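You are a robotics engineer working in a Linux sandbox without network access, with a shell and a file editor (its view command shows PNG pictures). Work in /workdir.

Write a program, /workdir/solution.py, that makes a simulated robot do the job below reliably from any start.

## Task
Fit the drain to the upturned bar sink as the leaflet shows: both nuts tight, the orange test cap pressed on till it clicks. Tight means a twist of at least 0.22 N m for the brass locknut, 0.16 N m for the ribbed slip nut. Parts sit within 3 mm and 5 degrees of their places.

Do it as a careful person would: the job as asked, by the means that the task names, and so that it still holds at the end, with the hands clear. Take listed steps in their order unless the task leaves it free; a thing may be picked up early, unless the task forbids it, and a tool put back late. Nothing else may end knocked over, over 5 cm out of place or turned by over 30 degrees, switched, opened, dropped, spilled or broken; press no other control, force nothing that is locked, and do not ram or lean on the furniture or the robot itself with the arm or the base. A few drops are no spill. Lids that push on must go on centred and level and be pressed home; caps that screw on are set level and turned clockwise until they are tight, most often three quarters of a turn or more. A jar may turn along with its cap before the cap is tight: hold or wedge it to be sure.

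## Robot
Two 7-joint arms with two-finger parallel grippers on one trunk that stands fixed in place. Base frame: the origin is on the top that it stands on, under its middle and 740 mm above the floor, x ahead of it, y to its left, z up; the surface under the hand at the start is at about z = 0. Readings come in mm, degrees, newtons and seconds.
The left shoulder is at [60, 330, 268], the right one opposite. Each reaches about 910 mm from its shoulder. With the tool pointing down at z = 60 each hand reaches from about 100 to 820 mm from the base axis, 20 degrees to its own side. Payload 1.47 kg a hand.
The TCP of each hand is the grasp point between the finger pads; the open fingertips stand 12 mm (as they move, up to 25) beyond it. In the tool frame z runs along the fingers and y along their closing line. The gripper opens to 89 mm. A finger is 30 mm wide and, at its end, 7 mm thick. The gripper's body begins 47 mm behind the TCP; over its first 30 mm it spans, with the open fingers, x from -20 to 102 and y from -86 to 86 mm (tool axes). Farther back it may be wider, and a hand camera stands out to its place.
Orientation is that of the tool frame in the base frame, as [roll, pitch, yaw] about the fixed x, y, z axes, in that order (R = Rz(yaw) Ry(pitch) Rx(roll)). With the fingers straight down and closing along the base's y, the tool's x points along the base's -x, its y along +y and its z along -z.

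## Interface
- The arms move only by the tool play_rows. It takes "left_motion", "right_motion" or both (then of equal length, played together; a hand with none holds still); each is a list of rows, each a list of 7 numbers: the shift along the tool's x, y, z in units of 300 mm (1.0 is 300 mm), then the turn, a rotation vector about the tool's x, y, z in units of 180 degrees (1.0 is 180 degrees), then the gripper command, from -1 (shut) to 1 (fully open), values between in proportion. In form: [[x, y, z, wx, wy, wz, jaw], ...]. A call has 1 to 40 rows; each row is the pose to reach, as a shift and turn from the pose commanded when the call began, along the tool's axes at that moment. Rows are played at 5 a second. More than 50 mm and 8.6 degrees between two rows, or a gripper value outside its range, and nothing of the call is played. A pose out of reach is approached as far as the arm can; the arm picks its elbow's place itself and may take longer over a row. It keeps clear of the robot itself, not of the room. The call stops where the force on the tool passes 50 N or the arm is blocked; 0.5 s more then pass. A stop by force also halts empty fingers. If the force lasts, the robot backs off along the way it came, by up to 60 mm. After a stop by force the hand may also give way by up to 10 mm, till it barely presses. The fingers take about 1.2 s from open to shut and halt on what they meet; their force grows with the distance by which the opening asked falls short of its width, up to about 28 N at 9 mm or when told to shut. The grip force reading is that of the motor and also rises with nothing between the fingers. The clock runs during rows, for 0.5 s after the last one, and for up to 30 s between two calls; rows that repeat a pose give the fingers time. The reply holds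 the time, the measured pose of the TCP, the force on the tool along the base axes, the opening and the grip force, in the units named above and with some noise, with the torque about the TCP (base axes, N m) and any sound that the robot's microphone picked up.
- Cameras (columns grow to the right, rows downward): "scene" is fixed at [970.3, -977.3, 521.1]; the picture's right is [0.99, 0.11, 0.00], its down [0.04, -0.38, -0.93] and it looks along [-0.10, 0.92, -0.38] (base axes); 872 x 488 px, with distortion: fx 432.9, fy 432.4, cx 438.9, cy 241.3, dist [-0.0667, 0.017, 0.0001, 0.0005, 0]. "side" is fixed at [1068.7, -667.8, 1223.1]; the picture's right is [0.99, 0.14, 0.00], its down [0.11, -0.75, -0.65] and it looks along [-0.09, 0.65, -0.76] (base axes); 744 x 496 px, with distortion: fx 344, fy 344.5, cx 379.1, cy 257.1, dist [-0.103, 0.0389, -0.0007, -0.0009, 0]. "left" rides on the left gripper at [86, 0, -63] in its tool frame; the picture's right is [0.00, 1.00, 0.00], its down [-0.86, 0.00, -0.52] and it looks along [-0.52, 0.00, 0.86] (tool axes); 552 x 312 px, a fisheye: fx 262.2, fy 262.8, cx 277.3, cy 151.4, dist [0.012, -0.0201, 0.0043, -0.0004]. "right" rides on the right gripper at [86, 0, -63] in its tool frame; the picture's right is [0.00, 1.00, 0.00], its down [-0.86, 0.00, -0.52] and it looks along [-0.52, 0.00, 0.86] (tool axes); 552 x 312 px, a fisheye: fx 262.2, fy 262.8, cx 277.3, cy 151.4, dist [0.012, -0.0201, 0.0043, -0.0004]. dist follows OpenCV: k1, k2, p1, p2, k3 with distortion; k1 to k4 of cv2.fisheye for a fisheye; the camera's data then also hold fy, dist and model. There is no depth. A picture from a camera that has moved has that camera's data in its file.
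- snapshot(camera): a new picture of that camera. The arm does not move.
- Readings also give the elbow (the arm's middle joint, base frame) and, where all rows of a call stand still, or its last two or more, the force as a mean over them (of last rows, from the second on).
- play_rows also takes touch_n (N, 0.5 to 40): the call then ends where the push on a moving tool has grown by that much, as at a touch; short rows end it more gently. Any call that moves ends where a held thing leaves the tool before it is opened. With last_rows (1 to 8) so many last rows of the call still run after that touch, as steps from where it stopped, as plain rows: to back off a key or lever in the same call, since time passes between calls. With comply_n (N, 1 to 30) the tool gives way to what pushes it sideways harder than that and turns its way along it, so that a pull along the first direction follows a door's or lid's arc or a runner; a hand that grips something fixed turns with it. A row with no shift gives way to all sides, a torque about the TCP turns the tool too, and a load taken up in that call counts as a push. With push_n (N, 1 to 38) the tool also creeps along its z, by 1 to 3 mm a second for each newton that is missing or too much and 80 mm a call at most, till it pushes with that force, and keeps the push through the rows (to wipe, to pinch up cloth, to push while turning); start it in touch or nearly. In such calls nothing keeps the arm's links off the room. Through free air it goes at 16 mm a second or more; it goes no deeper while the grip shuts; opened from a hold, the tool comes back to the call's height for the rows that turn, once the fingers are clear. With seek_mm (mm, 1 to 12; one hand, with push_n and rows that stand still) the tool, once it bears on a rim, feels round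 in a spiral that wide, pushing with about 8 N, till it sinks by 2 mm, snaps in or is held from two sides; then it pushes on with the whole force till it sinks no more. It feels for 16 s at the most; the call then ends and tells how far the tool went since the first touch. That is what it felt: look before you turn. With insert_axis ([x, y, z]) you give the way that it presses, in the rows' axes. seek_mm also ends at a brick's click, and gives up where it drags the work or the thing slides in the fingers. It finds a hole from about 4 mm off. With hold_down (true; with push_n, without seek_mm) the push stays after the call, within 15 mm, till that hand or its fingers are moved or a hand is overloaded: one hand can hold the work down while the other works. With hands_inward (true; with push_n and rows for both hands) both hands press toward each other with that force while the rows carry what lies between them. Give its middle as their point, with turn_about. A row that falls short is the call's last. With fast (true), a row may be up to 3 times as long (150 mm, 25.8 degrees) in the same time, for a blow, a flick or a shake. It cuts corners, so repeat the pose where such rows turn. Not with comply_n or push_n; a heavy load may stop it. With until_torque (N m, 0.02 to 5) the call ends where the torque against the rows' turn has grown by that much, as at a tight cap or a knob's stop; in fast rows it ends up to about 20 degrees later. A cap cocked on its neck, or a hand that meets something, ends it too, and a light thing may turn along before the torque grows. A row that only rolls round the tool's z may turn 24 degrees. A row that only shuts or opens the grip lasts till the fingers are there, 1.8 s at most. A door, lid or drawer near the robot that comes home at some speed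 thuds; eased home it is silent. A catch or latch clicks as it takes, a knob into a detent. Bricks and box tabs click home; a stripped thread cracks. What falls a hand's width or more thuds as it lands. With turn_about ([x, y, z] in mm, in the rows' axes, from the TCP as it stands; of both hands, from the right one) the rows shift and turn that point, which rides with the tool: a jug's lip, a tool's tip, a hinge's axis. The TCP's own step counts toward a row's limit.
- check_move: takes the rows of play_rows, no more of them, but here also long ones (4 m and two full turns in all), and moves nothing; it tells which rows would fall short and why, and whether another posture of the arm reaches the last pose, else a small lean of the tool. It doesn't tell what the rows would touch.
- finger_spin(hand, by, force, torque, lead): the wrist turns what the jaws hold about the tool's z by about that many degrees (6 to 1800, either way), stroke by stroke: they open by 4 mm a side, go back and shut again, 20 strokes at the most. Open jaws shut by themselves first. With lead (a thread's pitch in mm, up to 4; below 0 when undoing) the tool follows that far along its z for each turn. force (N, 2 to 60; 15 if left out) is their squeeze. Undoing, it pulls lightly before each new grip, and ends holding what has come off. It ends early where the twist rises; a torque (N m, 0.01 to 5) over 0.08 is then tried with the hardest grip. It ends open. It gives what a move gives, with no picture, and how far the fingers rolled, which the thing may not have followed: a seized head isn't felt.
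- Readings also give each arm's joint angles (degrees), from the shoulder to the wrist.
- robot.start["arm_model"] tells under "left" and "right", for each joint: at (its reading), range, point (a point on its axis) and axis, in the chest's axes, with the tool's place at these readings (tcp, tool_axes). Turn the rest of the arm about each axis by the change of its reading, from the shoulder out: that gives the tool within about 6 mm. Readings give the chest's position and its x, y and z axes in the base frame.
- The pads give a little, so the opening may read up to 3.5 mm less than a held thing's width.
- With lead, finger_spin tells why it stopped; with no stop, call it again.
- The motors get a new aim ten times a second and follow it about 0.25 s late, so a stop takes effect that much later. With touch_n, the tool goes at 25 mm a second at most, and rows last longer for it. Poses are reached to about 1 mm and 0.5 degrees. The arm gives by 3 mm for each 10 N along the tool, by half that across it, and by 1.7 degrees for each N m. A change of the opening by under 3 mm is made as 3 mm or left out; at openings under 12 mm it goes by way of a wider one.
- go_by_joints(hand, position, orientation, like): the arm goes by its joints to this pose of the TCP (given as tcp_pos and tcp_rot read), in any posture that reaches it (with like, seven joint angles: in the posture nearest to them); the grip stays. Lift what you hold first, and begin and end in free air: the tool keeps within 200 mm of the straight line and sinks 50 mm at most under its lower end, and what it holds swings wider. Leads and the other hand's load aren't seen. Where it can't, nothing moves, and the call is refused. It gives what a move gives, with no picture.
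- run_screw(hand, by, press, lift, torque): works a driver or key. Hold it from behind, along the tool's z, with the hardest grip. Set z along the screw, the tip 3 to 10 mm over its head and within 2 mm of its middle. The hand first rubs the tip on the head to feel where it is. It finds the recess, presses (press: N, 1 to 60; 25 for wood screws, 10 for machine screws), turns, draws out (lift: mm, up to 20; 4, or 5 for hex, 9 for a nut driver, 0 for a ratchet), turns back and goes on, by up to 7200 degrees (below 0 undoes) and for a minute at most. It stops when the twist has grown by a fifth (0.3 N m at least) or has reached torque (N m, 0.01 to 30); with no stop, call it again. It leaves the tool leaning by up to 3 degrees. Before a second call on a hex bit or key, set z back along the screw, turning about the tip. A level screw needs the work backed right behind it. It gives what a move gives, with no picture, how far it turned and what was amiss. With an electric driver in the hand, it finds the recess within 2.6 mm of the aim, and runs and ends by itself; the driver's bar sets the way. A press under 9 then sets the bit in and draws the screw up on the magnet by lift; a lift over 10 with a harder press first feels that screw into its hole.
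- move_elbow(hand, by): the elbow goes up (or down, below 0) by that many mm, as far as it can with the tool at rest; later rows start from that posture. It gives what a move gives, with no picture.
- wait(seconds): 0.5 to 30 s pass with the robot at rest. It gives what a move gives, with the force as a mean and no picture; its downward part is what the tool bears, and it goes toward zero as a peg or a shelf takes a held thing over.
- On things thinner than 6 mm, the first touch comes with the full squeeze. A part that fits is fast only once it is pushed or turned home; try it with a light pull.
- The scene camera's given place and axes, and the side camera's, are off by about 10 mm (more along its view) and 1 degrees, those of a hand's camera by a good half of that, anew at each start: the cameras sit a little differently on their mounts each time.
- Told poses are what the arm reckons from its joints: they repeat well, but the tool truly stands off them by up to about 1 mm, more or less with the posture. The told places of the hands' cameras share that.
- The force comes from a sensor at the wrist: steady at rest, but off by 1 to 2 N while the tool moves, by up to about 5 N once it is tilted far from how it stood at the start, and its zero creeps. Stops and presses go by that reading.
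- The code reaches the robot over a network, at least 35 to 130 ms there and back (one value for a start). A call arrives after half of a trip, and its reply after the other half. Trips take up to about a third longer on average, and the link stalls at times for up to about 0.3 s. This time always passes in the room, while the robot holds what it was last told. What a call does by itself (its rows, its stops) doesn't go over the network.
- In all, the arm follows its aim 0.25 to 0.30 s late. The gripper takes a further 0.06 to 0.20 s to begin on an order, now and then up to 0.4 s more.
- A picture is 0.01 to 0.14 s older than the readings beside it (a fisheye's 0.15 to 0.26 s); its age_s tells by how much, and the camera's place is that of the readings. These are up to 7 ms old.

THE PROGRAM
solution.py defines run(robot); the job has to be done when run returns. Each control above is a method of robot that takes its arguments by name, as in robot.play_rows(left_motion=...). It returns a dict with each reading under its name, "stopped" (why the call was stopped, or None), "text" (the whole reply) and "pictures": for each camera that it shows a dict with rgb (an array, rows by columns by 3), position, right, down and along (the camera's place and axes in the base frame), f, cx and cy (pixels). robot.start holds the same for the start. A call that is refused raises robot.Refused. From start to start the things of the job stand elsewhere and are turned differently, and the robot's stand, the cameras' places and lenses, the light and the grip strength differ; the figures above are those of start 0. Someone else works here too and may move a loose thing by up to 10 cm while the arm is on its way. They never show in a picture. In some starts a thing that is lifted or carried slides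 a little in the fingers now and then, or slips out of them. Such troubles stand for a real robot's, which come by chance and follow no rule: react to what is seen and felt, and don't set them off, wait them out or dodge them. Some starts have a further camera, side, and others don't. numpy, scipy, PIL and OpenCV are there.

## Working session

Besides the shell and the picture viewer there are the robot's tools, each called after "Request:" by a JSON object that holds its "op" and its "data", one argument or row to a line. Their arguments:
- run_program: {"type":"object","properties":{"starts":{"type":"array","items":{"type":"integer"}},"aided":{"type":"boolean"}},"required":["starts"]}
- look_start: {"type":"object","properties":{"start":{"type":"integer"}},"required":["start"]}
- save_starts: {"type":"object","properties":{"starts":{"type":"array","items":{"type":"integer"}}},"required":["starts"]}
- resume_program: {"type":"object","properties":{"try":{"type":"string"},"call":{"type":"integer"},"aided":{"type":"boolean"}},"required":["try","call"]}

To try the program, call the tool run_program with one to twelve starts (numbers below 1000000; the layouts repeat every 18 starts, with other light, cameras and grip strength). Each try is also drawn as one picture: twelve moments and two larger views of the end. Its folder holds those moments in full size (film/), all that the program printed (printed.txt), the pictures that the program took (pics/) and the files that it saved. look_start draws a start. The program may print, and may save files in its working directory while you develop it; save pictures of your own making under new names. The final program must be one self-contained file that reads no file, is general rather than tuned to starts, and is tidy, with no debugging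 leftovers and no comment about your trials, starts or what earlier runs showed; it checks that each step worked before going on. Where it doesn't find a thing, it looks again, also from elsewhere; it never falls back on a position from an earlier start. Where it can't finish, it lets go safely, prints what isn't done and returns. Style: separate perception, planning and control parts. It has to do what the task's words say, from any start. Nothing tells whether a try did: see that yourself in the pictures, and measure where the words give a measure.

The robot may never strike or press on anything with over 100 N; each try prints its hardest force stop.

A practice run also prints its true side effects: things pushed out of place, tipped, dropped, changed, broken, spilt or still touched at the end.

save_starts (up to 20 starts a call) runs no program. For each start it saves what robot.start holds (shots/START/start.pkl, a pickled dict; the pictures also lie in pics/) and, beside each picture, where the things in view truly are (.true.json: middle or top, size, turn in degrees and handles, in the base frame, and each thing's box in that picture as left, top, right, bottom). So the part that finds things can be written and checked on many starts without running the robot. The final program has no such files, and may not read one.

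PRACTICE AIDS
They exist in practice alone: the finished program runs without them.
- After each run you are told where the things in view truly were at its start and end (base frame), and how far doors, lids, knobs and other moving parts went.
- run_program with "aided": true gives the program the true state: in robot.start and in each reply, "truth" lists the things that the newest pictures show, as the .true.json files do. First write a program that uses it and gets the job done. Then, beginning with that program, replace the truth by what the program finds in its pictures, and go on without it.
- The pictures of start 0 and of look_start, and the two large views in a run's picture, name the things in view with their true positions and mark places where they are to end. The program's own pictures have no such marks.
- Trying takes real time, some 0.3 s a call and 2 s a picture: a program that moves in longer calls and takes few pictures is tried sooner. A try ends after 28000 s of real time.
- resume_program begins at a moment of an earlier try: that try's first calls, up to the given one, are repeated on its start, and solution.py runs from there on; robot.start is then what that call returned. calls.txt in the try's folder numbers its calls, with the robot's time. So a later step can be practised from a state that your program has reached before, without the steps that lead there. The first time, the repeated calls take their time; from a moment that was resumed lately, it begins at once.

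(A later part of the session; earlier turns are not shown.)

```bash
cd /workdir; cat src/d_kin.py src/e_plan.py
```

```text
# Capsules round the right arm's links at zero joint angles: link, two ends (from the shoulder), radius.
LINK_CAPSULES = [
    (0, (0, 30, 0), (0, 85, 0), 48), (1, (0, 85, 0), (0, 85, 85), 47), (1, (0, 85, 85), (0, 0, 110), 48),
    (1, (0, 0, 110), (0, 0, 200), 46), (2, (0, 0, 200), (52, 0, 293), 46), (2, (52, 0, 293), (52, -75, 293), 45),
    (3, (52, -75, 293), (-15, -75, 360), 43), (3, (-15, -75, 360), (-25, 0, 385), 43),
    (3, (-25, 0, 385), (-25, 0, 476), 42), (4, (-25, 0, 476), (-25, -55, 570), 41),
    (4, (-25, -55, 570), (-25, -55, 635), 41), (5, (-25, 0, 635), (-101, 0, 635), 41),
    (5, (-101, 0, 635), (-101, 0, 732), 41)]
# Capsules round the hand in the tool frame: body, knuckles, camera, its bracket, the box opposite.
HAND_CAPSULES = [
    ((0, 0, -150), (0, 0, -88), 42), ((0, -68, -62), (0, 68, -62), 19), ((88, -12, -66), (88, 12, -66), 20),
    ((40, 0, -100), (85, 0, -75), 15), ((-45, 0, -105), (-45, 0, -85), 22)]
# Capsules round the open fingers and what they may hold; these count only on the way through free air.
FINGER_CAPSULES = [((0, -55, -45), (0, -48, 8), 16), ((0, 55, -45), (0, 48, 8), 16), ((0, 0, 10), (0, 0, 30), 32)]
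JOINT_MARGIN = 9.0
JOINT_SWEEP = vec(1, 1, 0.8, 0.8, 0.4, 0.4, 0.2)


def balls_along(a, b, radius):
    return np.linspace(a, b, int(np.linalg.norm(np.subtract(b, a)) / (0.7 * radius)) + 2)


class Kinematics:
    """One arm's chain of joints and the spheres that enclose it; postures are rows of seven angles."""

    def __init__(self, start, hand):
        model = start["arm_model"][hand]
        origin, chest = np.array(start["chest position"], float), np.array(start["chest axes"], float).T
        self.points = np.array(model["point"], float) @ chest.T + origin
        self.axes = unit(np.array(model["axis"], float)) @ chest.T
        self.limits = np.array(model["range"], float) + vec(JOINT_MARGIN, -JOINT_MARGIN)
        rot, shift = (a[0] for a in self.frames(-np.array([model["at"]], float)))
        self.points = np.einsum("jab,jb->ja", rot, self.points) + shift
        self.axes = np.einsum("jab,jb->ja", rot, self.axes)
        self.tcp = rot[6] @ (chest @ model["tcp"] + origin) + shift[6]
        self.tool = Rotation.from_matrix(rot[6] @ chest @ np.array(model["tool_axes"], float).T).as_matrix()
        self.shoulder = self.points[0]
        mirror = vec(1, 1 if hand == "right" else -1, 1)
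        self.capsules = [(link, self.shoulder + mirror * a, self.shoulder + mirror * b, r) for link, a, b, r in LINK_CAPSULES]
        self.capsules += [(6, self.tcp + self.tool @ a, self.tcp + self.tool @ b, r) for a, b, r in HAND_CAPSULES + FINGER_CAPSULES]
        balls = [(link, centre, r) for link, a, b, r in self.capsules for centre in balls_along(a, b, r)]
        self.ball_link, self.ball_centre, self.ball_radius = (np.array(column) for column in zip(*balls))
        self.finger_ball_count = sum(len(balls_along(*capsule)) for capsule in FINGER_CAPSULES)
        self.column = Block.capsule(at_height(self.shoulder, 0), self.shoulder, 55)

    def frames(self, postures):
        count = len(postures)
        rot, shift = np.empty((count, 7, 3, 3)), np.empty((count, 7, 3))
        r, s = np.tile(np.eye(3), (count, 1, 1)), np.zeros((count, 3))
        for j in range(7):
            k = np.cross(np.eye(3), self.axes[j])
            angle = np.radians(postures[:, j])[:, None, None]
            step = np.eye(3) + np.sin(angle) * k + (1 - np.cos(angle)) * (k @ k)
            s = s + np.einsum("nab,nb->na", r, self.points[j] - step @ self.points[j])
            r = r @ step
            rot[:, j], shift[:, j] = r, s
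        return rot, shift

    def pose(self, posture):
        rot, shift = self.frames(np.atleast_2d(posture))
        return Pose(rot[0, 6] @ self.tcp + shift[0, 6], rot[0, 6] @ self.tool)

    def step_to(self, postures, tool):
        """One least-motion step of each posture towards a tool pose, and the error (mm) before it."""
        rot, shift = self.frames(postures)
        tcp = rot[:, 6] @ self.tcp + shift[:, 6]
        error = np.hstack([(tool.centre - tcp) / 1000, np.radians(turn_between(rot[:, 6] @ self.tool, tool.axes))])
        axes = np.einsum("njab,jb->nja", rot, self.axes)
        levers = (tcp[:, None] - np.einsum("njab,jb->nja", rot, self.points) - shift) / 1000
        jacobian = np.concatenate([np.cross(axes, levers), axes], axis=2)
        gram = np.swapaxes(jacobian, 1, 2) @ jacobian + 1e-5 * np.eye(6)
        step = np.degrees((jacobian @ np.linalg.solve(gram, error[..., None]))[..., 0])
        step /= np.maximum(np.abs(step).max(axis=1, keepdims=True) / 25.0, 1.0)
        return postures + step, np.linalg.norm(error * vec(1000, 1000, 1000, 200, 200, 200), axis=1)

    def in_range(self, postures):
        return np.all((postures > self.limits[:, 0]) & (postures < self.limits[:, 1]), axis=-1)

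    def may_reach(self, tool):
        return np.linalg.norm(tool.centre - 269 * tool.axis - self.shoulder) < 725

    def postures_for(self, tool):
        """A spread of elbow-up postures that all put the tool at this pose."""
        sign = self.axes[0, 2]
        aim = bearing(tool.centre - 269 * tool.axis - self.shoulder)
        wrist = wrap(sign * (aim - bearing(np.cross(tool.axes[:, 1], -UP))))
        seeds = np.array([(first, lean, wrap(sign * aim - first), 110, 0, 70, wrist)
                          for first in range(-165, 166, 15) for lean in (-45, -15, 15, 45)], float)
        for _ in range(14):
            seeds, error = self.step_to(seeds, tool)
        seeds = wrap(seeds)
        seeds = seeds[(error < 0.5) & self.in_range(seeds) & (seeds[:, 3] > 30) & (np.abs(seeds[:, 4]) < 120)]
        return seeds[np.unique(np.round(seeds[:, :3] / 7), axis=0, return_index=True)[1]]

    def follow(self, postures, start, end):
        """The postures (steps by starts by joints) that rows between two poses lead through, and which arrive."""
        trail, good = [], np.ones(len(postures), bool)
        for tool in poses_between(start, end, 25, 10):
            for _ in range(3):
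                postures, error = self.step_to(postures, tool)
            good &= (error < 1.0) & np.all((postures > self.limits[:, 0] - 4) & (postures < self.limits[:, 1] + 4), axis=1)
            trail.append(postures)
        return np.array(trail), good

    def balls(self, postures):
        rot, shift = self.frames(postures)
        return np.einsum("nsab,sb->nsa", rot[:, self.ball_link], self.ball_centre) + shift[:, self.ball_link]

    def blocks(self, posture, margin=15.0):
        """This arm as obstacles for the other one."""
        rot, shift = (a[0] for a in self.frames(np.array([posture], float)))
        return [self.column] + [Block.capsule(rot[j] @ a + shift[j], rot[j] @ b + shift[j], r + margin)
                                for j, a, b, r in self.capsules]

    def gaps(self, postures, blocks, fingers=True):
        """For each posture, its gap to the arm's own base and to each of the blocks."""
        used = slice(None if fingers else -self.finger_ball_count)
        balls, radii, links = self.balls(postures)[:, used], self.ball_radius[used], self.ball_link[used]
        low, high = balls.min(axis=0), balls.max(axis=0)
        gaps = np.full((len(postures), len(blocks) + 1), 100.0)
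        for i, block in enumerate(blocks):
            extent = np.abs(block.axes) @ block.half + block.radius + 100.0
            close = np.all((block.centre + extent > low) & (block.centre - extent < high), axis=1)
            if close.any():
                gaps[:, i] = (block.distance(balls[:, close]) - radii[close]).min(axis=1)
        far, near = links >= 4, links <= 1
        squares = np.sum(balls ** 2, axis=2)
        own = np.sqrt(squares[:, far, None] + squares[:, None, near] - 2 * balls[:, far] @ np.swapaxes(balls[:, near], 1, 2))
        own = np.minimum((own - radii[near]).min(axis=2), self.column.distance(balls[:, far])) - radii[far] - 10.0
        gaps[:, -1] = own.min(axis=1)
        return np.minimum(gaps, 100.0)

    def shoulder_room(self, start, blocks):
        """A test for postures: whether the upper arm can get to them from the start without squeezing past a block."""
        def cell_of(postures):
            return tuple(np.round((postures[..., :2] + (180, 120)) / 3).astype(int).T)

        balls, radii = self.upper_arm
        free = np.min([(block.distance(balls) - radii).min(axis=1) for block in blocks], axis=0).reshape(121, 81) > 13
        nearest = ndimage.distance_transform_edt(~free, return_distances=False, return_indices=True)
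        regions = ndimage.label(free)[0]
        own = regions == regions[tuple(nearest[(slice(None), *cell_of(start))])]
        return lambda postures: own[cell_of(postures)]

    @cached_property
    def upper_arm(self):
        """Centres and radii of the upper arm's spheres, for the first two joints in steps of three degrees."""
        postures = np.array([(first, second, 0, 0, 0, 0, 0) for first in range(-180, 181, 3) for second in range(-120, 121, 3)], float)
        return self.balls(postures)[:, self.ball_link <= 1], self.ball_radius[self.ball_link <= 1]

    def clearance(self, postures, blocks, fingers=True):
        return self.gaps(postures, blocks, fingers).min(axis=1)


def poses_between(start, end, step, degrees):
    """Evenly spaced tool poses after `start` up to `end`, on a straight line."""
    change = np.concatenate([end.centre - start.centre, turn_between(start.axes, end.axes)])
    count = int(max(np.linalg.norm(change[:3]) / step, np.linalg.norm(change[3:]) / degrees)) + 1
    return [start.nudged(change * (i + 1) / count) for i in range(count)]


def joint_line(a, b):
    return a + (b - a) * np.linspace(0, 1, int(np.abs(b - a).max() / 2.5) + 2)[:, None]


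def find_route(kin, start, goal, blocks, margin, tries=1500):
    """Postures from start to goal whose joint-space segments keep the margin, or None (RRT-connect)."""
    ends = np.array([start, goal])
    allowance = np.minimum(kin.clearance(ends, blocks) - 1.0, margin)

    def clear_count(line):
        away = np.abs(line[:, None] - ends).max(axis=2)
        need = np.minimum((allowance + 0.6 * np.maximum(away - 3.0, 0.0)).min(axis=1), margin)
        bad = np.flatnonzero(kin.clearance(line, blocks) < need)
        return bad[0] if len(bad) else len(line)

    def is_clear(a, b):
        line = joint_line(a, b)
        return clear_count(line) == len(line)

    def grow(tree, target):
        nodes = np.array([node for node, _ in tree])
        parent = int(np.argmin(((nodes - target) ** 2) @ vec(4, 4, 2, 2, 0.5, 0.5, 0.1)))
        line = joint_line(nodes[parent], target)
        count = clear_count(line)
        if count < len(line) and count < 4:
            return None
        tree.append((line[-1] if count == len(line) else line[count - 2], parent))
        return count == len(line)

    def trace(tree):
        index, nodes = len(tree) - 1, []
        while index is not None:
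            node, index = tree[index]
            nodes.append(node)
        return nodes

    if is_clear(start, goal):
        return [goal]
    random = np.random.default_rng(1)
    trees = [(start, None)], [(goal, None)]
    for attempt in range(tries):
        first, second = trees[attempt % 2], trees[1 - attempt % 2]
        seed = first[random.integers(len(first))][0] if random.random() < 0.6 else start + (goal - start) * random.random()
        target = np.clip(seed + random.normal(size=7) * vec(30, 18, 35, 20, 20, 20, 20), *kin.limits.T)
        if grow(first, target) is not None and grow(second, first[-1][0]):
            route = trace(trees[0])[::-1] + trace(trees[1])[1:]
            break
    else:
        return None
    for _ in range(120):
        if len(route) < 3:
            break
        i, j = np.sort(random.choice(len(route) - 1, 2, replace=False))
        a, b = (route[k] + (route[k + 1] - route[k]) * random.random() for k in (i, j))
        if is_clear(a, b):
            route = route[:i + 1] + [a, b] + route[j + 1:]
    short, i = [], 0
    while i < len(route) - 1:
        i = next(j for j in range(len(route) - 1, i, -1) if j == i + 1 or is_clear(route[i], route[j]))
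        short.append(route[i])
    return short


def evenly_spaced(route, count):
    lengths = np.concatenate([[0], np.cumsum(np.linalg.norm(np.diff(route, axis=0) * JOINT_SWEEP, axis=1) + 1e-6)])
    return np.column_stack([np.interp(np.linspace(0, lengths[-1], count), lengths, joint) for joint in np.transpose(route)])


def widen(kin, route, blocks, count=33, rounds=120):
    """The route, pushed away from the blocks like an elastic band."""
    route = evenly_spaced(route, count)
    smoothing = np.linalg.inv(np.eye(count - 2) * 5 - 2 * np.eye(count - 2, k=1) - 2 * np.eye(count - 2, k=-1))
    for pace in np.linspace(2.0, 0.2, rounds):
        probes = route[1:-1, None] + np.vstack([np.zeros(7), 0.3 * np.eye(7)])
        gaps = kin.gaps(probes.reshape(-1, 7), blocks).reshape(count - 2, 8, -1)
        urge = np.exp(-np.maximum(gaps[:, :1], 5.0) / 9.0)
        push = np.sum((gaps[:, 1:] - gaps[:, :1]) / 0.3 * urge, axis=2) + 0.02 * np.diff(route, 2, axis=0)
        step = smoothing @ push / JOINT_SWEEP
        route[1:-1] = np.clip(route[1:-1] + pace * step / max(np.abs(step).max(), 0.2), *kin.limits.T)
        route = evenly_spaced(route, count)
    return route


class Setback(Exception):
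    """A step did not work out; it may be tried again."""


def leaflet_face(leaflet):
    """Frame at the middle of the leaflet's top edge: y along that edge, z down the slope."""
    down = unit(vec(LEAFLET_FRONT - LEAFLET_BACK, 0, -LEAFLET_HEIGHT))
    return Pose(vec(LEAFLET_BACK, 0, LEAFLET_HEIGHT), frame_on(down)).carried_by(leaflet)


@dataclass
class Cell:
    """What has been seen of the workplace."""
    bench: Pose = None    # front left corner of the top; x points out at the front
    leaflet: Pose = None  # middle of its footprint; x points the way it faces
    sink: Pose = None     # middle of the spigot's top
    board: Pose = None    # middle of the footprint of the board with the two pegs
    loose: dict = field(default_factory=dict)
    fitted: dict = field(default_factory=dict)
    unhooked: bool = False
    rail_passed: bool = False

    def stack(self):
        """The spigot and what is on it, as (shape, pose), lowest first."""
        return [(SPIGOT, self.sink)] + [(part.shape, pose) for part, pose in self.fitted.items()]

    def stack_top(self):
        return max(pose.centre[2] + shape.high for shape, pose in self.stack())

    def centre_on_stack(self, part, height):
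        self.fitted[part] = Pose(at_height(self.sink.centre, height), turn(UP, bearing(self.fitted[part].axes[:, 0])))

    def rests_well(self, part):
        """Whether the part lies level round the spigot, no higher than it does when let go there."""
        pose = self.fitted[part]
        return part.seat - 2.8 < pose.centre[2] < part.rest + 2.8 and pose.tilt < 6 and gap_xy(pose.centre, self.sink.centre) < 3

    def is_seated(self, part):
        return self.rests_well(part) and self.fitted[part].centre[2] < part.seat + 2.8

    def rail(self, rise=0.0):
        """The rod that stands out from the stud behind the bench; with `rise`, also the air above it."""
        return Block(self.bench.place(vec(-700, -330, 458 + rise / 2)), vec(0, 190, rise / 2), self.bench.axes, 10.0)

    def room_blocks(self):
        blocks = [Block.capsule((-30, 0, 80), (-175, 0, 700), 32)]
        if self.bench is not None:
            stud = Block(self.bench.place(vec(-690, 342, 500)), vec(50, 490, 1000), self.bench.axes)
            lamp = Block(self.bench.place(vec(-1085, -328, 400)), vec(90, 120, 400), self.bench.axes)
            blocks += [self.rail(300.0 * self.rail_passed), stud, lamp]
        return blocks

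    def leaflet_blocks(self):
        if self.leaflet is None:
            return [Block(vec(200, 15, 0), vec(100, 285, LEAFLET_HEIGHT + 5))]
        face, length = leaflet_face(self.leaflet), np.hypot(LEAFLET_FRONT - LEAFLET_BACK, LEAFLET_HEIGHT)
        return [Block(face.place(vec(0, 0, length / 2)), vec(3, LEAFLET_HALF, length / 2), face.axes),
                Block(face.centre, vec(0, LEAFLET_HALF, 0), face.axes, 15.0),
                Block(self.leaflet.place(vec(-35, 0, 50)), vec(60, LEAFLET_HALF, 50), self.leaflet.axes)]

    def bowl(self, margin=0.0):
        half = vec(BOWL_HALF - 20, BOWL_HALF - 20, BOWL_TOP - 20)
        return Block(at_height(self.sink.centre, 0), half, self.sink.axes, 20.0 + margin)

    def screens(self):
        """The big things that hide the bench top."""
        return [self.rim(10), self.bowl(), *self.leaflet_blocks()]

    def solid_blocks(self, leaflet=True):
        """What the arms keep off at all times. The hand works close to bench and bowl, so these are drawn small."""
        work = [] if self.sink is None else [Block(vec(0, 0, -20), vec(2000, 2000, 10)), self.bowl(-10)]
        return self.room_blocks() + work + (self.leaflet_blocks() if leaflet else [])

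    def part_blocks(self, but=None):
        pegs = [] if self.board is None else [Block(self.board.place(peg), PEG_HALF, cylinder=True) for peg in PEGS]
        return pegs + [part.shape.bounds(pose) for part, pose in self.loose.items() if part is not but]

    def board_blocks(self):
        return [] if self.board is None else [Block(self.board.centre, BOARD_HALF, self.board.axes)]

    def rim(self, height):
        return Block(at_height(self.sink.centre, 0), vec(RIM_HALF, RIM_HALF, height), self.sink.axes)

    def is_free(self, points, margin):
        """Whether the points lie on the bare bench top, this far from its edges and from all that stands on it."""
        local = self.bench.local(points)[..., :2]
        on_bench = np.all((local < -3 * margin) & (local > 3 * margin - vec(BENCH_DEPTH, BENCH_WIDTH)))
        blocks = [self.rim(BOWL_TOP), *self.board_blocks(), *self.part_blocks(), *self.leaflet_blocks()]
        return on_bench and all(block.distance(points).min() > margin for block in blocks)

    def move_sink(self, pose):
        self.fitted = {part: at.within(self.sink).carried_by(pose) for part, at in self.fitted.items()}
        self.sink = pose

    def air_blocks(self):
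        """What is kept clear of on the way from one place to another."""
        if self.sink is None:
            return [Block(np.zeros(3), vec(2000, 2000, 150))]
        column = Block.capsule(at_height(self.sink.centre, 0), at_height(self.sink.centre, self.stack_top() - 20), 30)
        return [Block(np.zeros(3), vec(2000, 2000, 45)), self.bowl(15), column] + self.part_blocks()


def hand_gap(tool, opening, blocks):
    """Smallest gap between the hand, with the fingers this far open, and the blocks."""
    centres, radii = finger_balls(opening)
    for a, b, radius in HAND_CAPSULES:
        balls = balls_along(a, b, radius)
        centres, radii = np.vstack([centres, balls]), np.append(radii, [radius] * len(balls))
    return min((block.distance(tool.place(centres)) - radii).min() for block in blocks)


@dataclass
class Option:
    """One way to do a step: the first pose is reached through free air, the others by straight moves."""
    cost: float
    poses: list
    scope: float = 0.0  # of a grasp: mm that the hand may stop short; of a wrench: degrees in a stroke


@dataclass
class Plan:
    cost: float
    arm: object
    posture: np.ndarray
    option: Option


class Planner:
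    """Chooses arm, posture and route so that nothing but the fingers comes near anything."""
    SAFE_GAP, GOOD_GAP = 12.0, 40.0

    def __init__(self, cell, arms):
        self.cell, self.arms = cell, arms

    def blocks_for(self, arm, leaflet=True):
        others = [block for other in self.arms if other is not arm for block in other.kin.blocks(other.posture)]
        return self.cell.solid_blocks(leaflet) + others

    def gaps_along(self, arm, postures, poses, blocks):
        """For each posture at the first pose: the arm's least gap on straight moves through the rest."""
        gaps = arm.kin.clearance(postures, blocks, fingers=False)
        for start, end in zip(poses, poses[1:]):
            trail, good = arm.kin.follow(postures, start, end)
            along = arm.kin.clearance(trail.reshape(-1, 7), blocks, fingers=False).reshape(len(trail), -1)
            gaps, postures = np.where(good, np.minimum(gaps, along.min(axis=0)), -100.0), trail[-1]
        return gaps

    def rate(self, arm, option, blocks, in_room):
        """The best posture for an option, as a plan, or None."""
        if not all(arm.kin.may_reach(pose) for pose in option.poses):
            return None
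        postures = arm.kin.postures_for(option.poses[0])
        if len(postures):
            postures = postures[(arm.kin.clearance(postures, blocks) > self.SAFE_GAP) & in_room(postures)]
        if not len(postures):
            return None
        gaps = self.gaps_along(arm, postures, option.poses, blocks)
        postures, gaps = postures[gaps > self.SAFE_GAP], gaps[gaps > self.SAFE_GAP]
        if not len(postures):
            return None
        ways = np.linspace(arm.posture, postures, 10)[1:-1]
        way_gaps = arm.kin.clearance(ways.reshape(-1, 7), blocks).reshape(len(ways), -1).min(axis=0)
        costs = (option.cost + 0.6 * np.maximum(self.GOOD_GAP - gaps, 0) + np.clip(15 - way_gaps, 0, 30)
                 + 0.1 * np.maximum(50 - postures[:, 3], 0) + 0.03 * np.abs(postures[:, 4])
                 + np.abs(postures - arm.posture) @ vec(0.03, 0.03, 0.02, 0.0, 0.02, 0.0, 0.01))
        return Plan(costs.min(), arm, postures[np.argmin(costs)], option)

    def choose(self, options, arms, leaflet=True, accept=None, keep_off=()):
        """Workable plans, the best first. An arm that is in the way is expected to make room."""
        blocks, plans = self.cell.solid_blocks(leaflet) + list(keep_off), []
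        fixed = self.cell.room_blocks() + self.cell.leaflet_blocks()
        rooms = [arm.kin.shoulder_room(arm.posture, fixed) for arm in arms]
        for option in sorted(options, key=lambda o: o.cost):
            if len(plans) > 2 and option.cost + 3.0 > min(plan.cost for plan in plans):
                break
            for arm, in_room in zip(arms, rooms):
                plan = self.rate(arm, option, blocks + [other.kin.column for other in self.arms if other is not arm], in_room)
                if plan and (accept is None or accept(arm, option)):
                    plans.append(plan)
        return sorted(plans, key=lambda plan: plan.cost)

    def route(self, arm, posture):
        blocks = self.blocks_for(arm) + self.cell.air_blocks()
        for margin, tries in ((30, 150), (20, 400), (12, 800), (7, 1500)):
            route = find_route(arm.kin, arm.posture, posture, blocks, margin, tries)
            if route:
                return route
        return None
```

```bash
cd /workdir; cat src/f_grasp.py src/g_arm.py src/h_mover.py
```

```text
PRE_OPEN, PINCH_OPENING, TAMP_OPENING = 15.0, 40.0, 50.0
STANDOFFS = (115.0, 50.0)
PALM = 47.0
STROKE_RESERVE = 30.0
SLANTS = ((50, 0), (58, 2), (42, 4), (68, 10), (90, 40), (79, 42), (110, 44), (130, 48))
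STEEPEST_SLANT = 74.0  # a tube that is held more squarely than this is laid down and taken again
CAMERA_PLACE, CAMERA_AXIS = vec(86, 0, -63), unit(vec(-0.52, 0, 0.86))


def leaning(yaw, lean):
    """Tool orientation with the camera on the side `yaw`, and the fingers tipped towards that side by `lean`."""
    return pointing_down(yaw) @ turn((0, lean, 0))


def view_options(target, distance, yaw, lean, freedom=30):
    """Tool poses from which the hand's camera has the target in the middle, as near to the given view as may be."""
    options = []
    for turned, tipped, nearer in itertools.product(range(-freedom, freedom + 1, 15), (0, -12, 12, 24), (0, 0.12)):
        axes = leaning(yaw + turned, lean + tipped)
        tool = Pose(target - axes @ (CAMERA_PLACE + distance * (1 - nearer) * CAMERA_AXIS), axes)
        options.append(Option(0.3 * abs(turned) + 0.5 * abs(tipped) + 60 * nearer, [tool]))
    return options


def floor_under(part, pose):
    """Height that the fingertips may go down to beside a part; beside the rings' rails that is their board."""
    level = min(LEVELS, key=lambda height: abs(height - part.shape.lowest(pose)))
    return BOARD_TOP if level == RAIL_TOP else level


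def grasp_pose(part, pose, axes, floor):
    """Tool pose that holds the part with this orientation, and how far the fingertips then reach past its band."""
    band = pose.place(vec(0, 0, part.band))
    corner = 15.0 * abs(axes[2, 0]) + (part.width / 2 + 7) * abs(axes[2, 1])
    overlap = min(part.overlap[0], (band[2] - corner - floor - (0.0 if part in RINGS else 1.5)) / -axes[2, 2])
    return Pose(band - axes[:, 2] * (fingertip(part.squeeze or part.width) - overlap), axes), overlap


def lying_orientations(pose, slants):
    """Tool orientations that close across a lying tube, at the given angles to its axis, each with what it costs."""
    side = unit(np.cross(UP, pose.axis))
    for (slant, cost), flip in itertools.product(slants, (1, -1)):
        down = turn(side, -slant) @ -pose.axis
        yield np.column_stack([np.cross(flip * side, down), flip * side, down]), cost


def upright_orientations(cell, part, pose, across):
    """Tool orientations whose closing line is square to the part's axis, each with what it costs.

    `across` is the bearing at which the fingers had best close, if there is one.
    """
    if part.shape.flats:
        yaws = bearing(pose.axes[:, 0]) + 22.5 + np.arange(0, 360, 45)
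    else:
        yaws = np.arange(0, 360, 15) + (bearing((cell.board or cell.bench).axes[:, 0]) if across is None else across)
    for yaw, lean in itertools.product(yaws, (0, 12, -12, 24, -24, 36, -36)):
        closing = unit(np.cross(-pose.axis, heading(yaw)))
        axes = np.column_stack([np.cross(closing, -pose.axis), closing, -pose.axis]) @ turn((0, lean, 0))
        askew = 0.0 if across is None else abs(wrap(yaw - 90 - across, 180))
        if axes[2, 2] < -0.72 and askew < 28:
            yield axes, 0.9 * abs(lean) + 0.6 * askew + 40 * abs(closing[2])


def grasp_options(cell, part, across=None, failed=()):
    """Ways to take a loose part; those like the tool poses that have failed cost more."""
    pose, blocks, options = cell.loose[part], [cell.bowl(), *cell.part_blocks(but=part)], []
    if gap_xy(pose.centre, cell.sink.centre) > 12:
        blocks += [shape.bounds(at) for shape, at in cell.stack()]
    lowest = floor_under(part, pose)
    for axes, cost in lying_orientations(pose, SLANTS) if pose.tilt > 60 else upright_orientations(cell, part, pose, across):
        for floor in sorted({lowest, max(lowest, BOARD_TOP)}):
            tool, overlap = grasp_pose(part, pose, axes, floor)
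            poses = [tool.drawn_back(distance) for distance in STANDOFFS] + [tool]
            near = blocks + (cell.board_blocks() if floor < BOARD_TOP else [])
            gap = min(hand_gap(at, part.width + PRE_OPEN, near) for at in (poses[1], tool.drawn_back(25), tool))
            repeats = sum((axes[:, 1] @ other.axes[:, 1]) ** 4 for other in failed if gap_xy(other.centre, tool.centre) < 25)
            if overlap >= part.overlap[1] and gap > 1.5:
                options.append(Option(cost + max(15 - gap, 0) + 15 * (floor > lowest) + 40 * repeats, poses, overlap - part.overlap[1]))
                break
    return options


def lay_down_options(cell, held, origin):
    """Ways to lay the tube on the bare bench near where it was taken, turned to any side."""
    lying, options = held.carried_by(origin), []
    rest = lying.centre[2] - TAILPIECE.shape.lowest(lying)
    for offset, angle in itertools.product(disc(150, 37), range(0, 360, 30)):
        pose = Pose(at_height(lying.centre + offset, rest), turn(UP, angle) @ lying.axes)
        if cell.is_free(pose.place(np.outer((-25, 0, 25), UP)), 42):
            tool = Pose(np.zeros(3)).within(held).carried_by(pose)
            options.append(Option(np.linalg.norm(offset) / 8, [tool.raised(110), tool.raised(15), tool]))
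    return options


def tool_holding(held, centre, yaw):
    """Tool pose that puts a part, held at `held` in the tool frame, upright at `centre`; the fingers close along yaw - 90."""
    side = unit(vec(0, 1, 0) - held.axis * held.axis[1])
    axes = turn(UP, yaw) @ np.array([np.cross(held.axis, side), -side, held.axis])
    return Pose(centre - axes @ held.centre, axes)


def lowering(cell, part, held, target, yaw):
    """Tool poses that bring a held part down on the stack: high enough to see, just over the top, and at the lowest."""
    top = cell.stack_top()
    over, near, down = (tool_holding(held, at_height(target, z), yaw) for z in (top - part.shape.low + 60, top - part.shape.low + 8, part.release[0]))
    palm = down.centre[2] + (PALM - 5) * -down.axis[2] - 20 * abs(down.axes[2, 0])
    return [over, near, down.raised(max(top - palm, 0.0) if part is SLIP_NUT else 0.0)]


def vantage(part, held, tool, point):
    """The nearest pose behind the given one from which the hand's camera sees the point past the held part."""
    back = -unit(at_height(tool.axis, 0))
    for distance in range(0, 200, 15):
        at = Pose(tool.centre + distance * back, tool.axes)
        hidden = part.shape.bounds(held.carried_by(at)).hides(point, at.place(CAMERA_PLACE))
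        if not hidden and unit(at.local(point) - CAMERA_PLACE) @ CAMERA_AXIS > 0.9:
            return Pose(at.centre + min(distance, 25) * back, at.axes)
    return tool


def place_options(cell, part, held):
    """Ways to put a held part on the stack. Their poses: where to look from, then those of the lowering."""
    top, options = at_height(cell.sink.centre, cell.stack_top()), []
    for yaw in range(0, 360, 30):
        poses = lowering(cell, part, held, top, yaw)
        if 180 - held.tilt < STEEPEST_SLANT and hand_gap(poses[-1], part.width, [cell.bowl()]) > 0:
            options.append(Option(0.0, [vantage(part, held, poses[0], top), *poses]))
    return options


def wrench_pose(part, nut, yaw):
    """Tool pose whose fingers hold a nut on the spigot."""
    thread = THREADS[part]
    axes = leaning(yaw, thread.lean)
    return Pose(nut - axes[:, 2] * (fingertip(part.width) - thread.overlap), axes)


def wrench_options(part, pose):
    """Ways to reach a nut and to turn it through a stroke. Their poses: far, near, holding, and along the stroke."""
    yaws = bearing(pose.axes[:, 0]) + 22.5 + np.arange(0, 360, 45) if part.shape.flats else np.arange(0, 360, 20)
    options = []
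    for (rank, stroke), yaw in itertools.product(enumerate(THREADS[part].strokes), yaws):
        arc = [wrench_pose(part, pose.centre, yaw - angle) for angle in np.arange(0, stroke + STROKE_RESERVE + 1, 30)]
        options.append(Option(12.0 * rank, [arc[0].drawn_back(100).raised(50), arc[0].drawn_back(55), *arc], stroke))
    return options


def press_options(top):
    """Shut fingertips straight down on a point: high above it, just above it, and pressing."""
    return [Option(0.0, [Pose(top + UP * (fingertip(0) + rise), pointing_down(yaw)) for rise in (70, 6, -15)]) for yaw in range(0, 360, 30)]


def tamp_options(cell, part):
    """Fingertips astride the spigot, one over the high side of a ring that is hung up: above it, near it, and down."""
    pose, tip, options = cell.fitted[part], fingertip(TAMP_OPENING), []
    for askew in range(0, 360, 30):
        axes = pointing_down(bearing(pose.axis) + 90 + askew)
        heights = (SPIGOT_TOP + 45, SPIGOT_TOP + 5, part.rest + part.shape.high - 1)
        options.append(Option(0.4 * abs(wrap(askew, 180)), [Pose(at_height(cell.sink.centre, z + tip), axes) for z in heights]))
    return options


def pinch_options(leaflet, shift):
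    """Ways to pinch the leaflet's top edge and to slide it along that edge."""
    face, options = leaflet_face(leaflet), []
    for along, side, swing in itertools.product((-40, -100, -160), (90, -90), (0, 20, -20, 40, -40)):
        axes = face.axes @ turn(UP, side) @ turn((0, swing, 0))
        tool = Pose(face.place(vec(0, along, 18)) - fingertip(0) * axes[:, 2], axes)
        options.append(Option(0.15 * abs(swing), [tool.drawn_back(90), tool, Pose(tool.centre + shift, axes)]))
    return options


def is_hooked(cell, kin, posture):
    """Whether the arm reaches forward over the rod behind the bench, with its elbow behind it and well short of its free end."""
    rod = cell.rail(300.0)
    elbow = (kin.balls(posture[None])[0, kin.ball_link == 2][-1] - rod.centre) @ rod.axes
    return kin.clearance(posture[None], [rod])[0] < 0 and elbow[0] < 0 and elbow[1] > 70 - rod.half[1]


def unhooking(posture):
    """Postures that lead the left arm's elbow round the rod's free end, leaning back while the shoulder swings."""
    return np.array([posture, (min(posture[0], 0), -58, 0, 120, 0, 70, 0.8 * posture[6]), (-72, -70, 0, 103, 0, 64, 0.4 * posture[6]),
                     (-105, -67, 15, 102, 0, 62, 0.2 * posture[6]), (-110, -40, 70, 105, 10, 62, 0), (-125, -22, 120, 105, 15, 60, 0)])


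def leaflet_shift(cell, kin, route):
    """The least slide of the leaflet along its edge that takes it out of the route's way."""
    postures = evenly_spaced(route, 80)
    for distance in range(0, 200, 10):
        shift = -distance * cell.leaflet.axes[:, 1]
        moved = replace(cell, leaflet=Pose(cell.leaflet.centre + shift, cell.leaflet.axes))
        if kin.gaps(postures, moved.leaflet_blocks())[:, :-1].min() > 18:
            return shift
    raise Setback("the leaflet cannot be moved out of the left arm's way")


class Arm:
    """Control of one arm. It keeps the last readings and the pose that was last commanded."""

    def __init__(self, robot, readings, name):
        self.robot, self.readings, self.name = robot, readings, name
        self.kin = Kinematics(readings, name)
        self.aim, self.asked_opening = self.tool, self.opening
        self.mount = None
        self.snaps = 0

    def reading(self, key):
        return np.array(self.readings[f"{self.name}_{key}"], float)

    @property
    def tool(self):
        return Pose(self.reading("tcp_pos"), Rotation.from_euler("xyz", self.reading("tcp_rot"), degrees=True).as_matrix())

    @property
    def posture(self):
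        return self.reading("joint angles")

    @property
    def opening(self):
        return float(self.reading("width"))

    @property
    def force(self):
        return self.reading("ft_force")

    def twist_about(self, point):
        """Torque (N m) with which the tool is held back when it turns clockwise about an upright line through the point."""
        return (self.reading("wrist_torque") + np.cross(self.tool.centre - point, self.force) / 1000)[2]

    def call(self, control, **arguments):
        try:
            reply = getattr(self.robot, control)(**arguments)
        except self.robot.Refused as refusal:
            raise Setback(f"{control} was refused: {refusal}") from refusal
        self.readings.update(reply)
        self.snaps += any(line.startswith("heard") and ("snap" in line or "click" in line) for line in reply["text"].splitlines())
        return reply

    def play(self, poses, **options):
        """Lead the tool through the poses, one a row. Returns why it stopped early, or None."""
        jaw = float(np.clip(self.asked_opening / 44.4 - 1, -1, 1))
        for first in range(0, len(poses), 40):
            steps = [pose.within(self.aim) for pose in poses[first:first + 40]]
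            rows = [[*map(float, step.centre / 300), *map(float, turn_between(np.eye(3), step.axes) / 180), jaw] for step in steps]
            reply = self.call("play_rows", **{f"{self.name}_motion": rows}, **options)
            stopped = reply["stopped"] or ("out of reach" if "out of reach" in reply["text"] else None)
            self.aim = self.tool if stopped else poses[first:first + 40][-1]
            if stopped:
                return stopped
        return None

    def move(self, goal, step=25.0):
        stopped = self.play(poses_between(self.aim, goal, step, 8.0))
        if stopped:
            raise Setback(f"the {self.name} arm was stopped: {stopped}")

    def feel(self, goal, step=1.5, force=3.5):
        """Move slowly towards the goal until something is touched; whether that happened."""
        return self.play(poses_between(self.aim, goal, step, 8.0), touch_n=force) is not None

    def settle(self, goal):
        """Move there, and work off what the arm falls short by."""
        self.move(goal)
        for _ in range(3):
            miss = np.concatenate([goal.centre - self.tool.centre, turn_between(self.tool.axes, goal.axes)])
            if np.linalg.norm(miss[:3]) < 0.35:
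                break
            self.move(self.aim.nudged(0.8 * miss))

    def shift(self, offset, step=25.0):
        self.move(Pose(self.aim.centre + offset, self.aim.axes), step)

    def grip(self, opening):
        if opening != self.asked_opening:
            self.asked_opening = opening
            self.play([self.aim])

    def go_by_joints(self, posture):
        goal = self.kin.pose(posture)
        angles = Rotation.from_matrix(goal.axes).as_euler("xyz", degrees=True)
        stopped = self.call("go_by_joints", hand=self.name, position=goal.centre.tolist(), orientation=angles.tolist(),
                            like=posture.tolist())["stopped"]
        self.aim = self.tool if stopped else goal
        if stopped:
            raise Setback(f"the {self.name} arm was stopped: {stopped}")

    def rest(self, seconds=0.5):
        self.call("wait", seconds=seconds)

    def look(self, screens):
        """A picture from the hand's camera, once the arm is at rest."""
        self.rest()
        view = View(self.robot.snapshot(camera=self.name)["pictures"][self.name], self.tool, self.opening, screens)
        return view if self.mount is None else view.remount(self.mount)


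class Mover:
    """Carries out plans: whole-arm journeys, and short straight moves that are checked beforehand."""

    def __init__(self, cell, right, left):
        self.cell, self.right, self.left, self.arms = cell, right, left, [right, left]
        self.planner = Planner(cell, self.arms)

    def other(self, arm):
        return self.left if arm is self.right else self.right

    def look(self, arm):
        other = self.other(arm)
        return arm.look(other.kin.blocks(other.posture, 0.0))

    def start(self, options, arms, leaflet=True, accept=None):
        """Bring one of the arms to the first pose of the best option that works out; returns that plan."""
        for plan in self.planner.choose(options, arms, leaflet, accept)[:4]:
            self.make_room(plan)
            if self.travel(plan.arm, plan.posture) and self.is_clear(plan.arm, plan.option.poses, leaflet):
                return plan
        raise Setback("no safe way there was found")

    def is_clear(self, arm, poses, leaflet=True):
        blocks, posture = self.planner.blocks_for(arm, leaflet), arm.posture[None]
        now = arm.kin.clearance(posture, blocks, fingers=False)[0]
        return self.planner.gaps_along(arm, posture, [arm.tool, *poses], blocks)[0] > min(6.0, now - 2.0)

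    def travel(self, arm, posture):
        """Go by joints along a planned route; it is planned anew where the arm strays from it."""
        for _ in range(3):
            route = self.planner.route(arm, posture)
            if route is None:
                return False
            if all(self.follow_leg(arm, waypoint) for waypoint in route):
                return True
        return False

    @staticmethod
    def follow_leg(arm, waypoint):
        start = arm.posture
        count = int(np.abs(waypoint - start)[:6].max() / 40) + 1
        for posture in np.linspace(start, waypoint, count + 1)[1:]:
            arm.go_by_joints(posture)
            if np.abs(arm.posture - posture).max() > 12:
                return False
        return True

    def make_room(self, plan):
        """Send the other arm away if it is near where this plan leads. The left one stays put until it is unhooked."""
        other = self.other(plan.arm)
        if other is self.left and not self.cell.unhooked:
            return
        blocks = other.kin.blocks(other.posture)
        near = min(np.linalg.norm(pose.centre - other.tool.centre) for pose in plan.option.poses) < 250
        way = plan.arm.kin.clearance(joint_line(plan.arm.posture, plan.posture), blocks).min()
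        if near or way < 35 or self.planner.gaps_along(plan.arm, plan.posture[None], plan.option.poses, blocks)[0] < 35:
            self.park(other, plan.arm.kin.blocks(plan.posture))

    def park(self, arm, keep_off=()):
        """Put an arm away to its own side."""
        side = np.sign(arm.kin.shoulder[1])
        options = [Option(0.2 * abs(angle - 30), [Pose(at_height(arm.kin.shoulder + reach * heading(side * angle), 300), pointing_down(side * angle))])
                   for angle, reach in itertools.product((30, 10, 50, -10, -25), (480, 560))]
        return any(self.travel(arm, plan.posture) for plan in self.planner.choose(options, [arm], keep_off=keep_off)[:3])

    def withdraw(self, arm):
        """Take the hand out from among the things into free air."""
        blocks = self.cell.air_blocks()
        for _ in range(8):
            goals = [arm.aim.raised(30), arm.aim.drawn_back(30)]
            if arm.kin.clearance(arm.posture[None], blocks)[0] > 12:
                break
            for goal in [goal for goal in goals if self.is_clear(arm, [goal])][:1]:
                arm.move(goal)

    def unhook(self):
        """Bring the left elbow round the rod. Its shoulder would sweep the leaflet, so the right hand holds that aside."""
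        cell, left = self.cell, self.left
        if is_hooked(cell, left.kin, left.posture):
            route, home = unhooking(left.posture), cell.leaflet
            shift = leaflet_shift(cell, left.kin, route)
            if shift.any():
                self.pinch_leaflet(shift)
                self.slide_leaflet(shift)
            try:
                for posture in widen(left.kin, route, self.planner.blocks_for(left) + cell.air_blocks())[2::2]:
                    left.go_by_joints(posture)
            finally:
                if shift.any():
                    self.slide_leaflet(home.centre - cell.leaflet.centre)
                    self.right.grip(PINCH_OPENING)
                    self.right.move(self.right.aim.drawn_back(90))
        cell.unhooked = True
        cell.rail_passed = left.kin.clearance(left.posture[None], [cell.rail(300.0)])[0] > 20

    def pinch_leaflet(self, shift):
        right = self.right
        poses = self.start(pinch_options(self.cell.leaflet, shift), [right], leaflet=False).option.poses
        right.grip(PINCH_OPENING)
        if right.feel(poses[1], step=5.0, force=5.0):
            right.move(poses[0])
            raise Setback("the fingers did not get round the leaflet's edge")
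        right.grip(0.0)

    def slide_leaflet(self, shift):
        self.right.shift(shift, step=8.0)
        self.cell.leaflet = Pose(self.cell.leaflet.centre + shift, self.cell.leaflet.axes)
```

```bash
cd /workdir; cat src/i_scout.py src/k_job.py
```

```text
class Scout:
    """Takes the hand cameras to where they see things, and keeps the cell up to date."""
    OVERVIEWS = (((400, 0, 0), 90), ((480, -20, 0), 0), ((480, -150, 0), 45), ((480, 100, 0), 30))
    SPIGOT_VIEWS = ((300, 0, 24), (190, -70, 0), (190, 20, 0), (190, 110, 12))
    SEARCH_SPOTS = ((0, 330), (0, -300), (-130, 430), (130, 430), (130, 200), (-130, 220), (130, -200), (-130, -200), (130, 0), (-130, 0))
    SEEN, STACK_SEEN, SEATED, BOARD_SEEN = 1.0, 0.3, 1.0, 0.5

    def __init__(self, mover):
        self.mover, self.cell = mover, mover.cell

    def view_of(self, arms, target, distance, yaw, lean, freedom=30):
        arm = self.mover.start(view_options(target, distance, yaw, lean, freedom), arms).arm
        arm.grip(0.0)
        return self.mover.look(arm)

    def survey(self):
        """Find sink, leaflet, bench and parts with the right hand, which is free from the start."""
        cell, right, views = self.cell, self.mover.right, []
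        for target, yaw in self.OVERVIEWS:
            views.append(self.view_of([right], vec(*target), 640, yaw, 31, 15))
            if len(views) > 1:
                (sink, sink_score), (leaflet, leaflet_score) = find_sink(views, vec(450, 0, 0)), find_leaflet(views)
                if sink_score > 0.3 and leaflet_score > 0.25:
                    break
        else:
            raise Setback("the sink and the leaflet were not both found")
        cell.sink, cell.leaflet = sink, leaflet
        close = self.calibrate(right, views)
        cell.leaflet = fit(LEAFLET, find_leaflet(views)[0], views + close, LEVEL_SLACK)
        cell.bench = find_bench(views + close, cell.leaflet)[0]
        self.spot_board(views + close[:1], cell.sink.centre + cell.bench.axes @ vec(0, 330, 0))
        self.spot_parts(views[-1])
        self.spot_parts(close[0])

    def calibrate(self, arm, earlier=()):
        """Find how the camera sits on its hand from views of the bare spigot; returns those views."""
        side, views = -np.sign(arm.kin.shoulder[1]), []
        for distance, yaw, lean in self.SPIGOT_VIEWS:
            views.append(self.view_of([arm], self.cell.sink.centre, distance, side * yaw, lean, 60))
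        mount, sink = calibrate([*earlier, *views], self.cell.sink)
        if np.median([Outline(SPIGOT, sink, view).agreement() for view in views]) < self.STACK_SEEN:
            raise Setback("the spigot was not found")
        arm.mount, self.cell.sink = mount, sink
        return views

    def spot_board(self, views, middle):
        pose, score = find_board(views, middle)
        if score > self.BOARD_SEEN:
            self.cell.board = pose

    def spot_parts(self, view, any_way=False):
        """Note the parts that the view shows among those whose place is not known; each spot holds one part."""
        cell, tone = self.cell, wood_tone(view)
        wanted = [part for part in PARTS if part not in cell.loose and part not in cell.fitted]
        found = [(sighting, part) for part in wanted for sighting in sight_loose(part, view, cell, tone, any_way)]
        for sighting, part in sorted(found, key=lambda pair: -pair[0].score):
            free = all(gap_xy(sighting.pose.centre, pose.centre) > 30 for pose in cell.loose.values())
            if sighting.score > self.SEEN and free and part not in cell.loose:
                cell.loose[part] = sighting.pose

    def search(self, part, last_seen):
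        """Look for a part where it was last seen, on the spigot, and then all over the bench."""
        cell = self.cell
        spots = [at_height(cell.sink.centre, 0) + cell.bench.axes @ vec(x, y, 0) for x, y in self.SEARCH_SPOTS]
        spots = spots if last_seen is None else [at_height(last_seen, 0)] + sorted(spots, key=lambda spot: gap_xy(spot, last_seen))
        for spot in spots:
            try:
                view = self.view_of(self.mover.arms, spot, 400, 0, 24, 180)
            except Setback:
                continue
            self.spot_board([view], spot)
            self.spot_parts(view)
            if part not in cell.loose:
                self.spot_parts(view, any_way=True)
            if part in cell.loose:
                return
        raise Setback(f"the {part.name} was not found")

    def look_closer(self, arm, part, views):
        """Add a view of a loose part, and correct its pose. Views from before it was moved are dropped."""
        cell, view = self.cell, self.mover.look(arm)
        before = cell.loose.pop(part)
        sighting = sight_again(part, view, before)
        if sighting.score < self.SEEN:
            self.spot_parts(view)
            raise Setback(f"the {part.name} is no longer where it was")
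        views[:] = [*views, view] if gap_xy(sighting.pose.centre, before.centre) < 5 else [view]
        cell.loose[part] = pose = refine(part, sighting.pose, views)
        if any(block.distance(pose.centre) < 60 for block in cell.board_blocks()):
            cell.board = fit(BOARD, cell.board, views, (1, 1, 0.01, 0.01, 0.01, 0.3), [(part.shape, pose)])

    def check_stack(self, view, others=()):
        """Correct the sink's place from a view of the stack."""
        sighting = sight_stack(view, self.cell, others)
        if sighting.score < self.STACK_SEEN:
            raise Setback("the sink is no longer where it was")
        self.cell.move_sink(sighting.pose)

    def check_on_stack(self, view, part, height):
        """Note how the part sits on the spigot, where it is expected at that height."""
        cell = self.cell
        cell.centre_on_stack(part, height)
        self.check_stack(view)
        sighting = sight_on_stack(part, view, cell, cell.fitted[part], (4, 8, 14, -5))
        if sighting.score < self.SEATED:
            del cell.fitted[part]
            raise Setback(f"the {part.name} is not seen on the spigot")
        cell.fitted[part] = sighting.pose
        if cell.rests_well(part) and abs(sighting.pose.centre[2] - height) < 2.8:
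            cell.centre_on_stack(part, height)


class Job:
    """The steps in the leaflet's order; a step that does not work out is tried again from what is then seen."""
    MOST_SETBACKS = 8

    def __init__(self, robot):
        readings = dict(robot.start)
        self.cell = Cell()
        self.mover = Mover(self.cell, Arm(robot, readings, "right"), Arm(robot, readings, "left"))
        self.scout = Scout(self.mover)
        self.fitter = Fitter(self.mover, self.scout)
        self.done = []
        self.snaps_before_cap = 0

    def run(self):
        try:
            self.persist(self.scout.survey)
            self.persist(self.mover.unhook)
            self.persist(lambda: self.scout.spot_parts(self.scout.calibrate(self.mover.left)[0]))
            for part in PARTS:
                self.persist(lambda: self.fit(part))
                print(f"Fitted: {part.name}.")
        except Setback as setback:
            print(f"Stopped: {setback}. Not done: {', '.join(part.name for part in PARTS if part not in self.done)}.")
        self.clear_hands()

    def persist(self, step):
        for tries_left in range(self.MOST_SETBACKS, -1, -1):
            try:
                return step()
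            except Setback as setback:
                if not tries_left:
                    raise
                print(f"Setback: {setback}.")
                for arm in self.mover.arms:
                    self.mover.withdraw(arm)

    def fetch(self, part):
        cell, fitter = self.cell, self.fitter
        fitter.check_still_held()
        for _ in range(3):
            if fitter.grasp is None:
                if part not in cell.loose:
                    self.scout.search(part, fitter.last_seen.get(part))
                fitter.take(part)
            if not fitter.is_awkward():
                return
            fitter.turn_tube()
        raise Setback(f"the {part.name} cannot be taken in a way that suits the spigot")

    def fit(self, part):
        cell, fitter = self.cell, self.fitter
        if part not in cell.fitted:
            self.fetch(part)
            self.snaps_before_cap = fitter.snaps()
            fitter.place()
        if part in RINGS and not cell.rests_well(part):
            fitter.tamp(part)
        if not cell.rests_well(part):
            if part not in RINGS:
                cell.loose[part] = cell.fitted.pop(part)
            raise Setback(f"the {part.name} is hung up")
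        if part in THREADS and not fitter.screw_down(part):
            raise Setback(f"the {part.name} is not tight on its seat")
        if part is CAP and not fitter.press_cap(self.snaps_before_cap):
            raise Setback("the cap did not snap on")
        self.done.append(part)

    def clear_hands(self):
        try:
            if self.fitter.grasp:
                self.fitter.put_back()
            for arm in self.mover.arms:
                self.mover.withdraw(arm)
                if self.cell.unhooked:
                    self.mover.park(arm)
        except Setback as setback:
            print(f"The hands could not be put away: {setback}.")


def run(robot):
    Job(robot).run()
```

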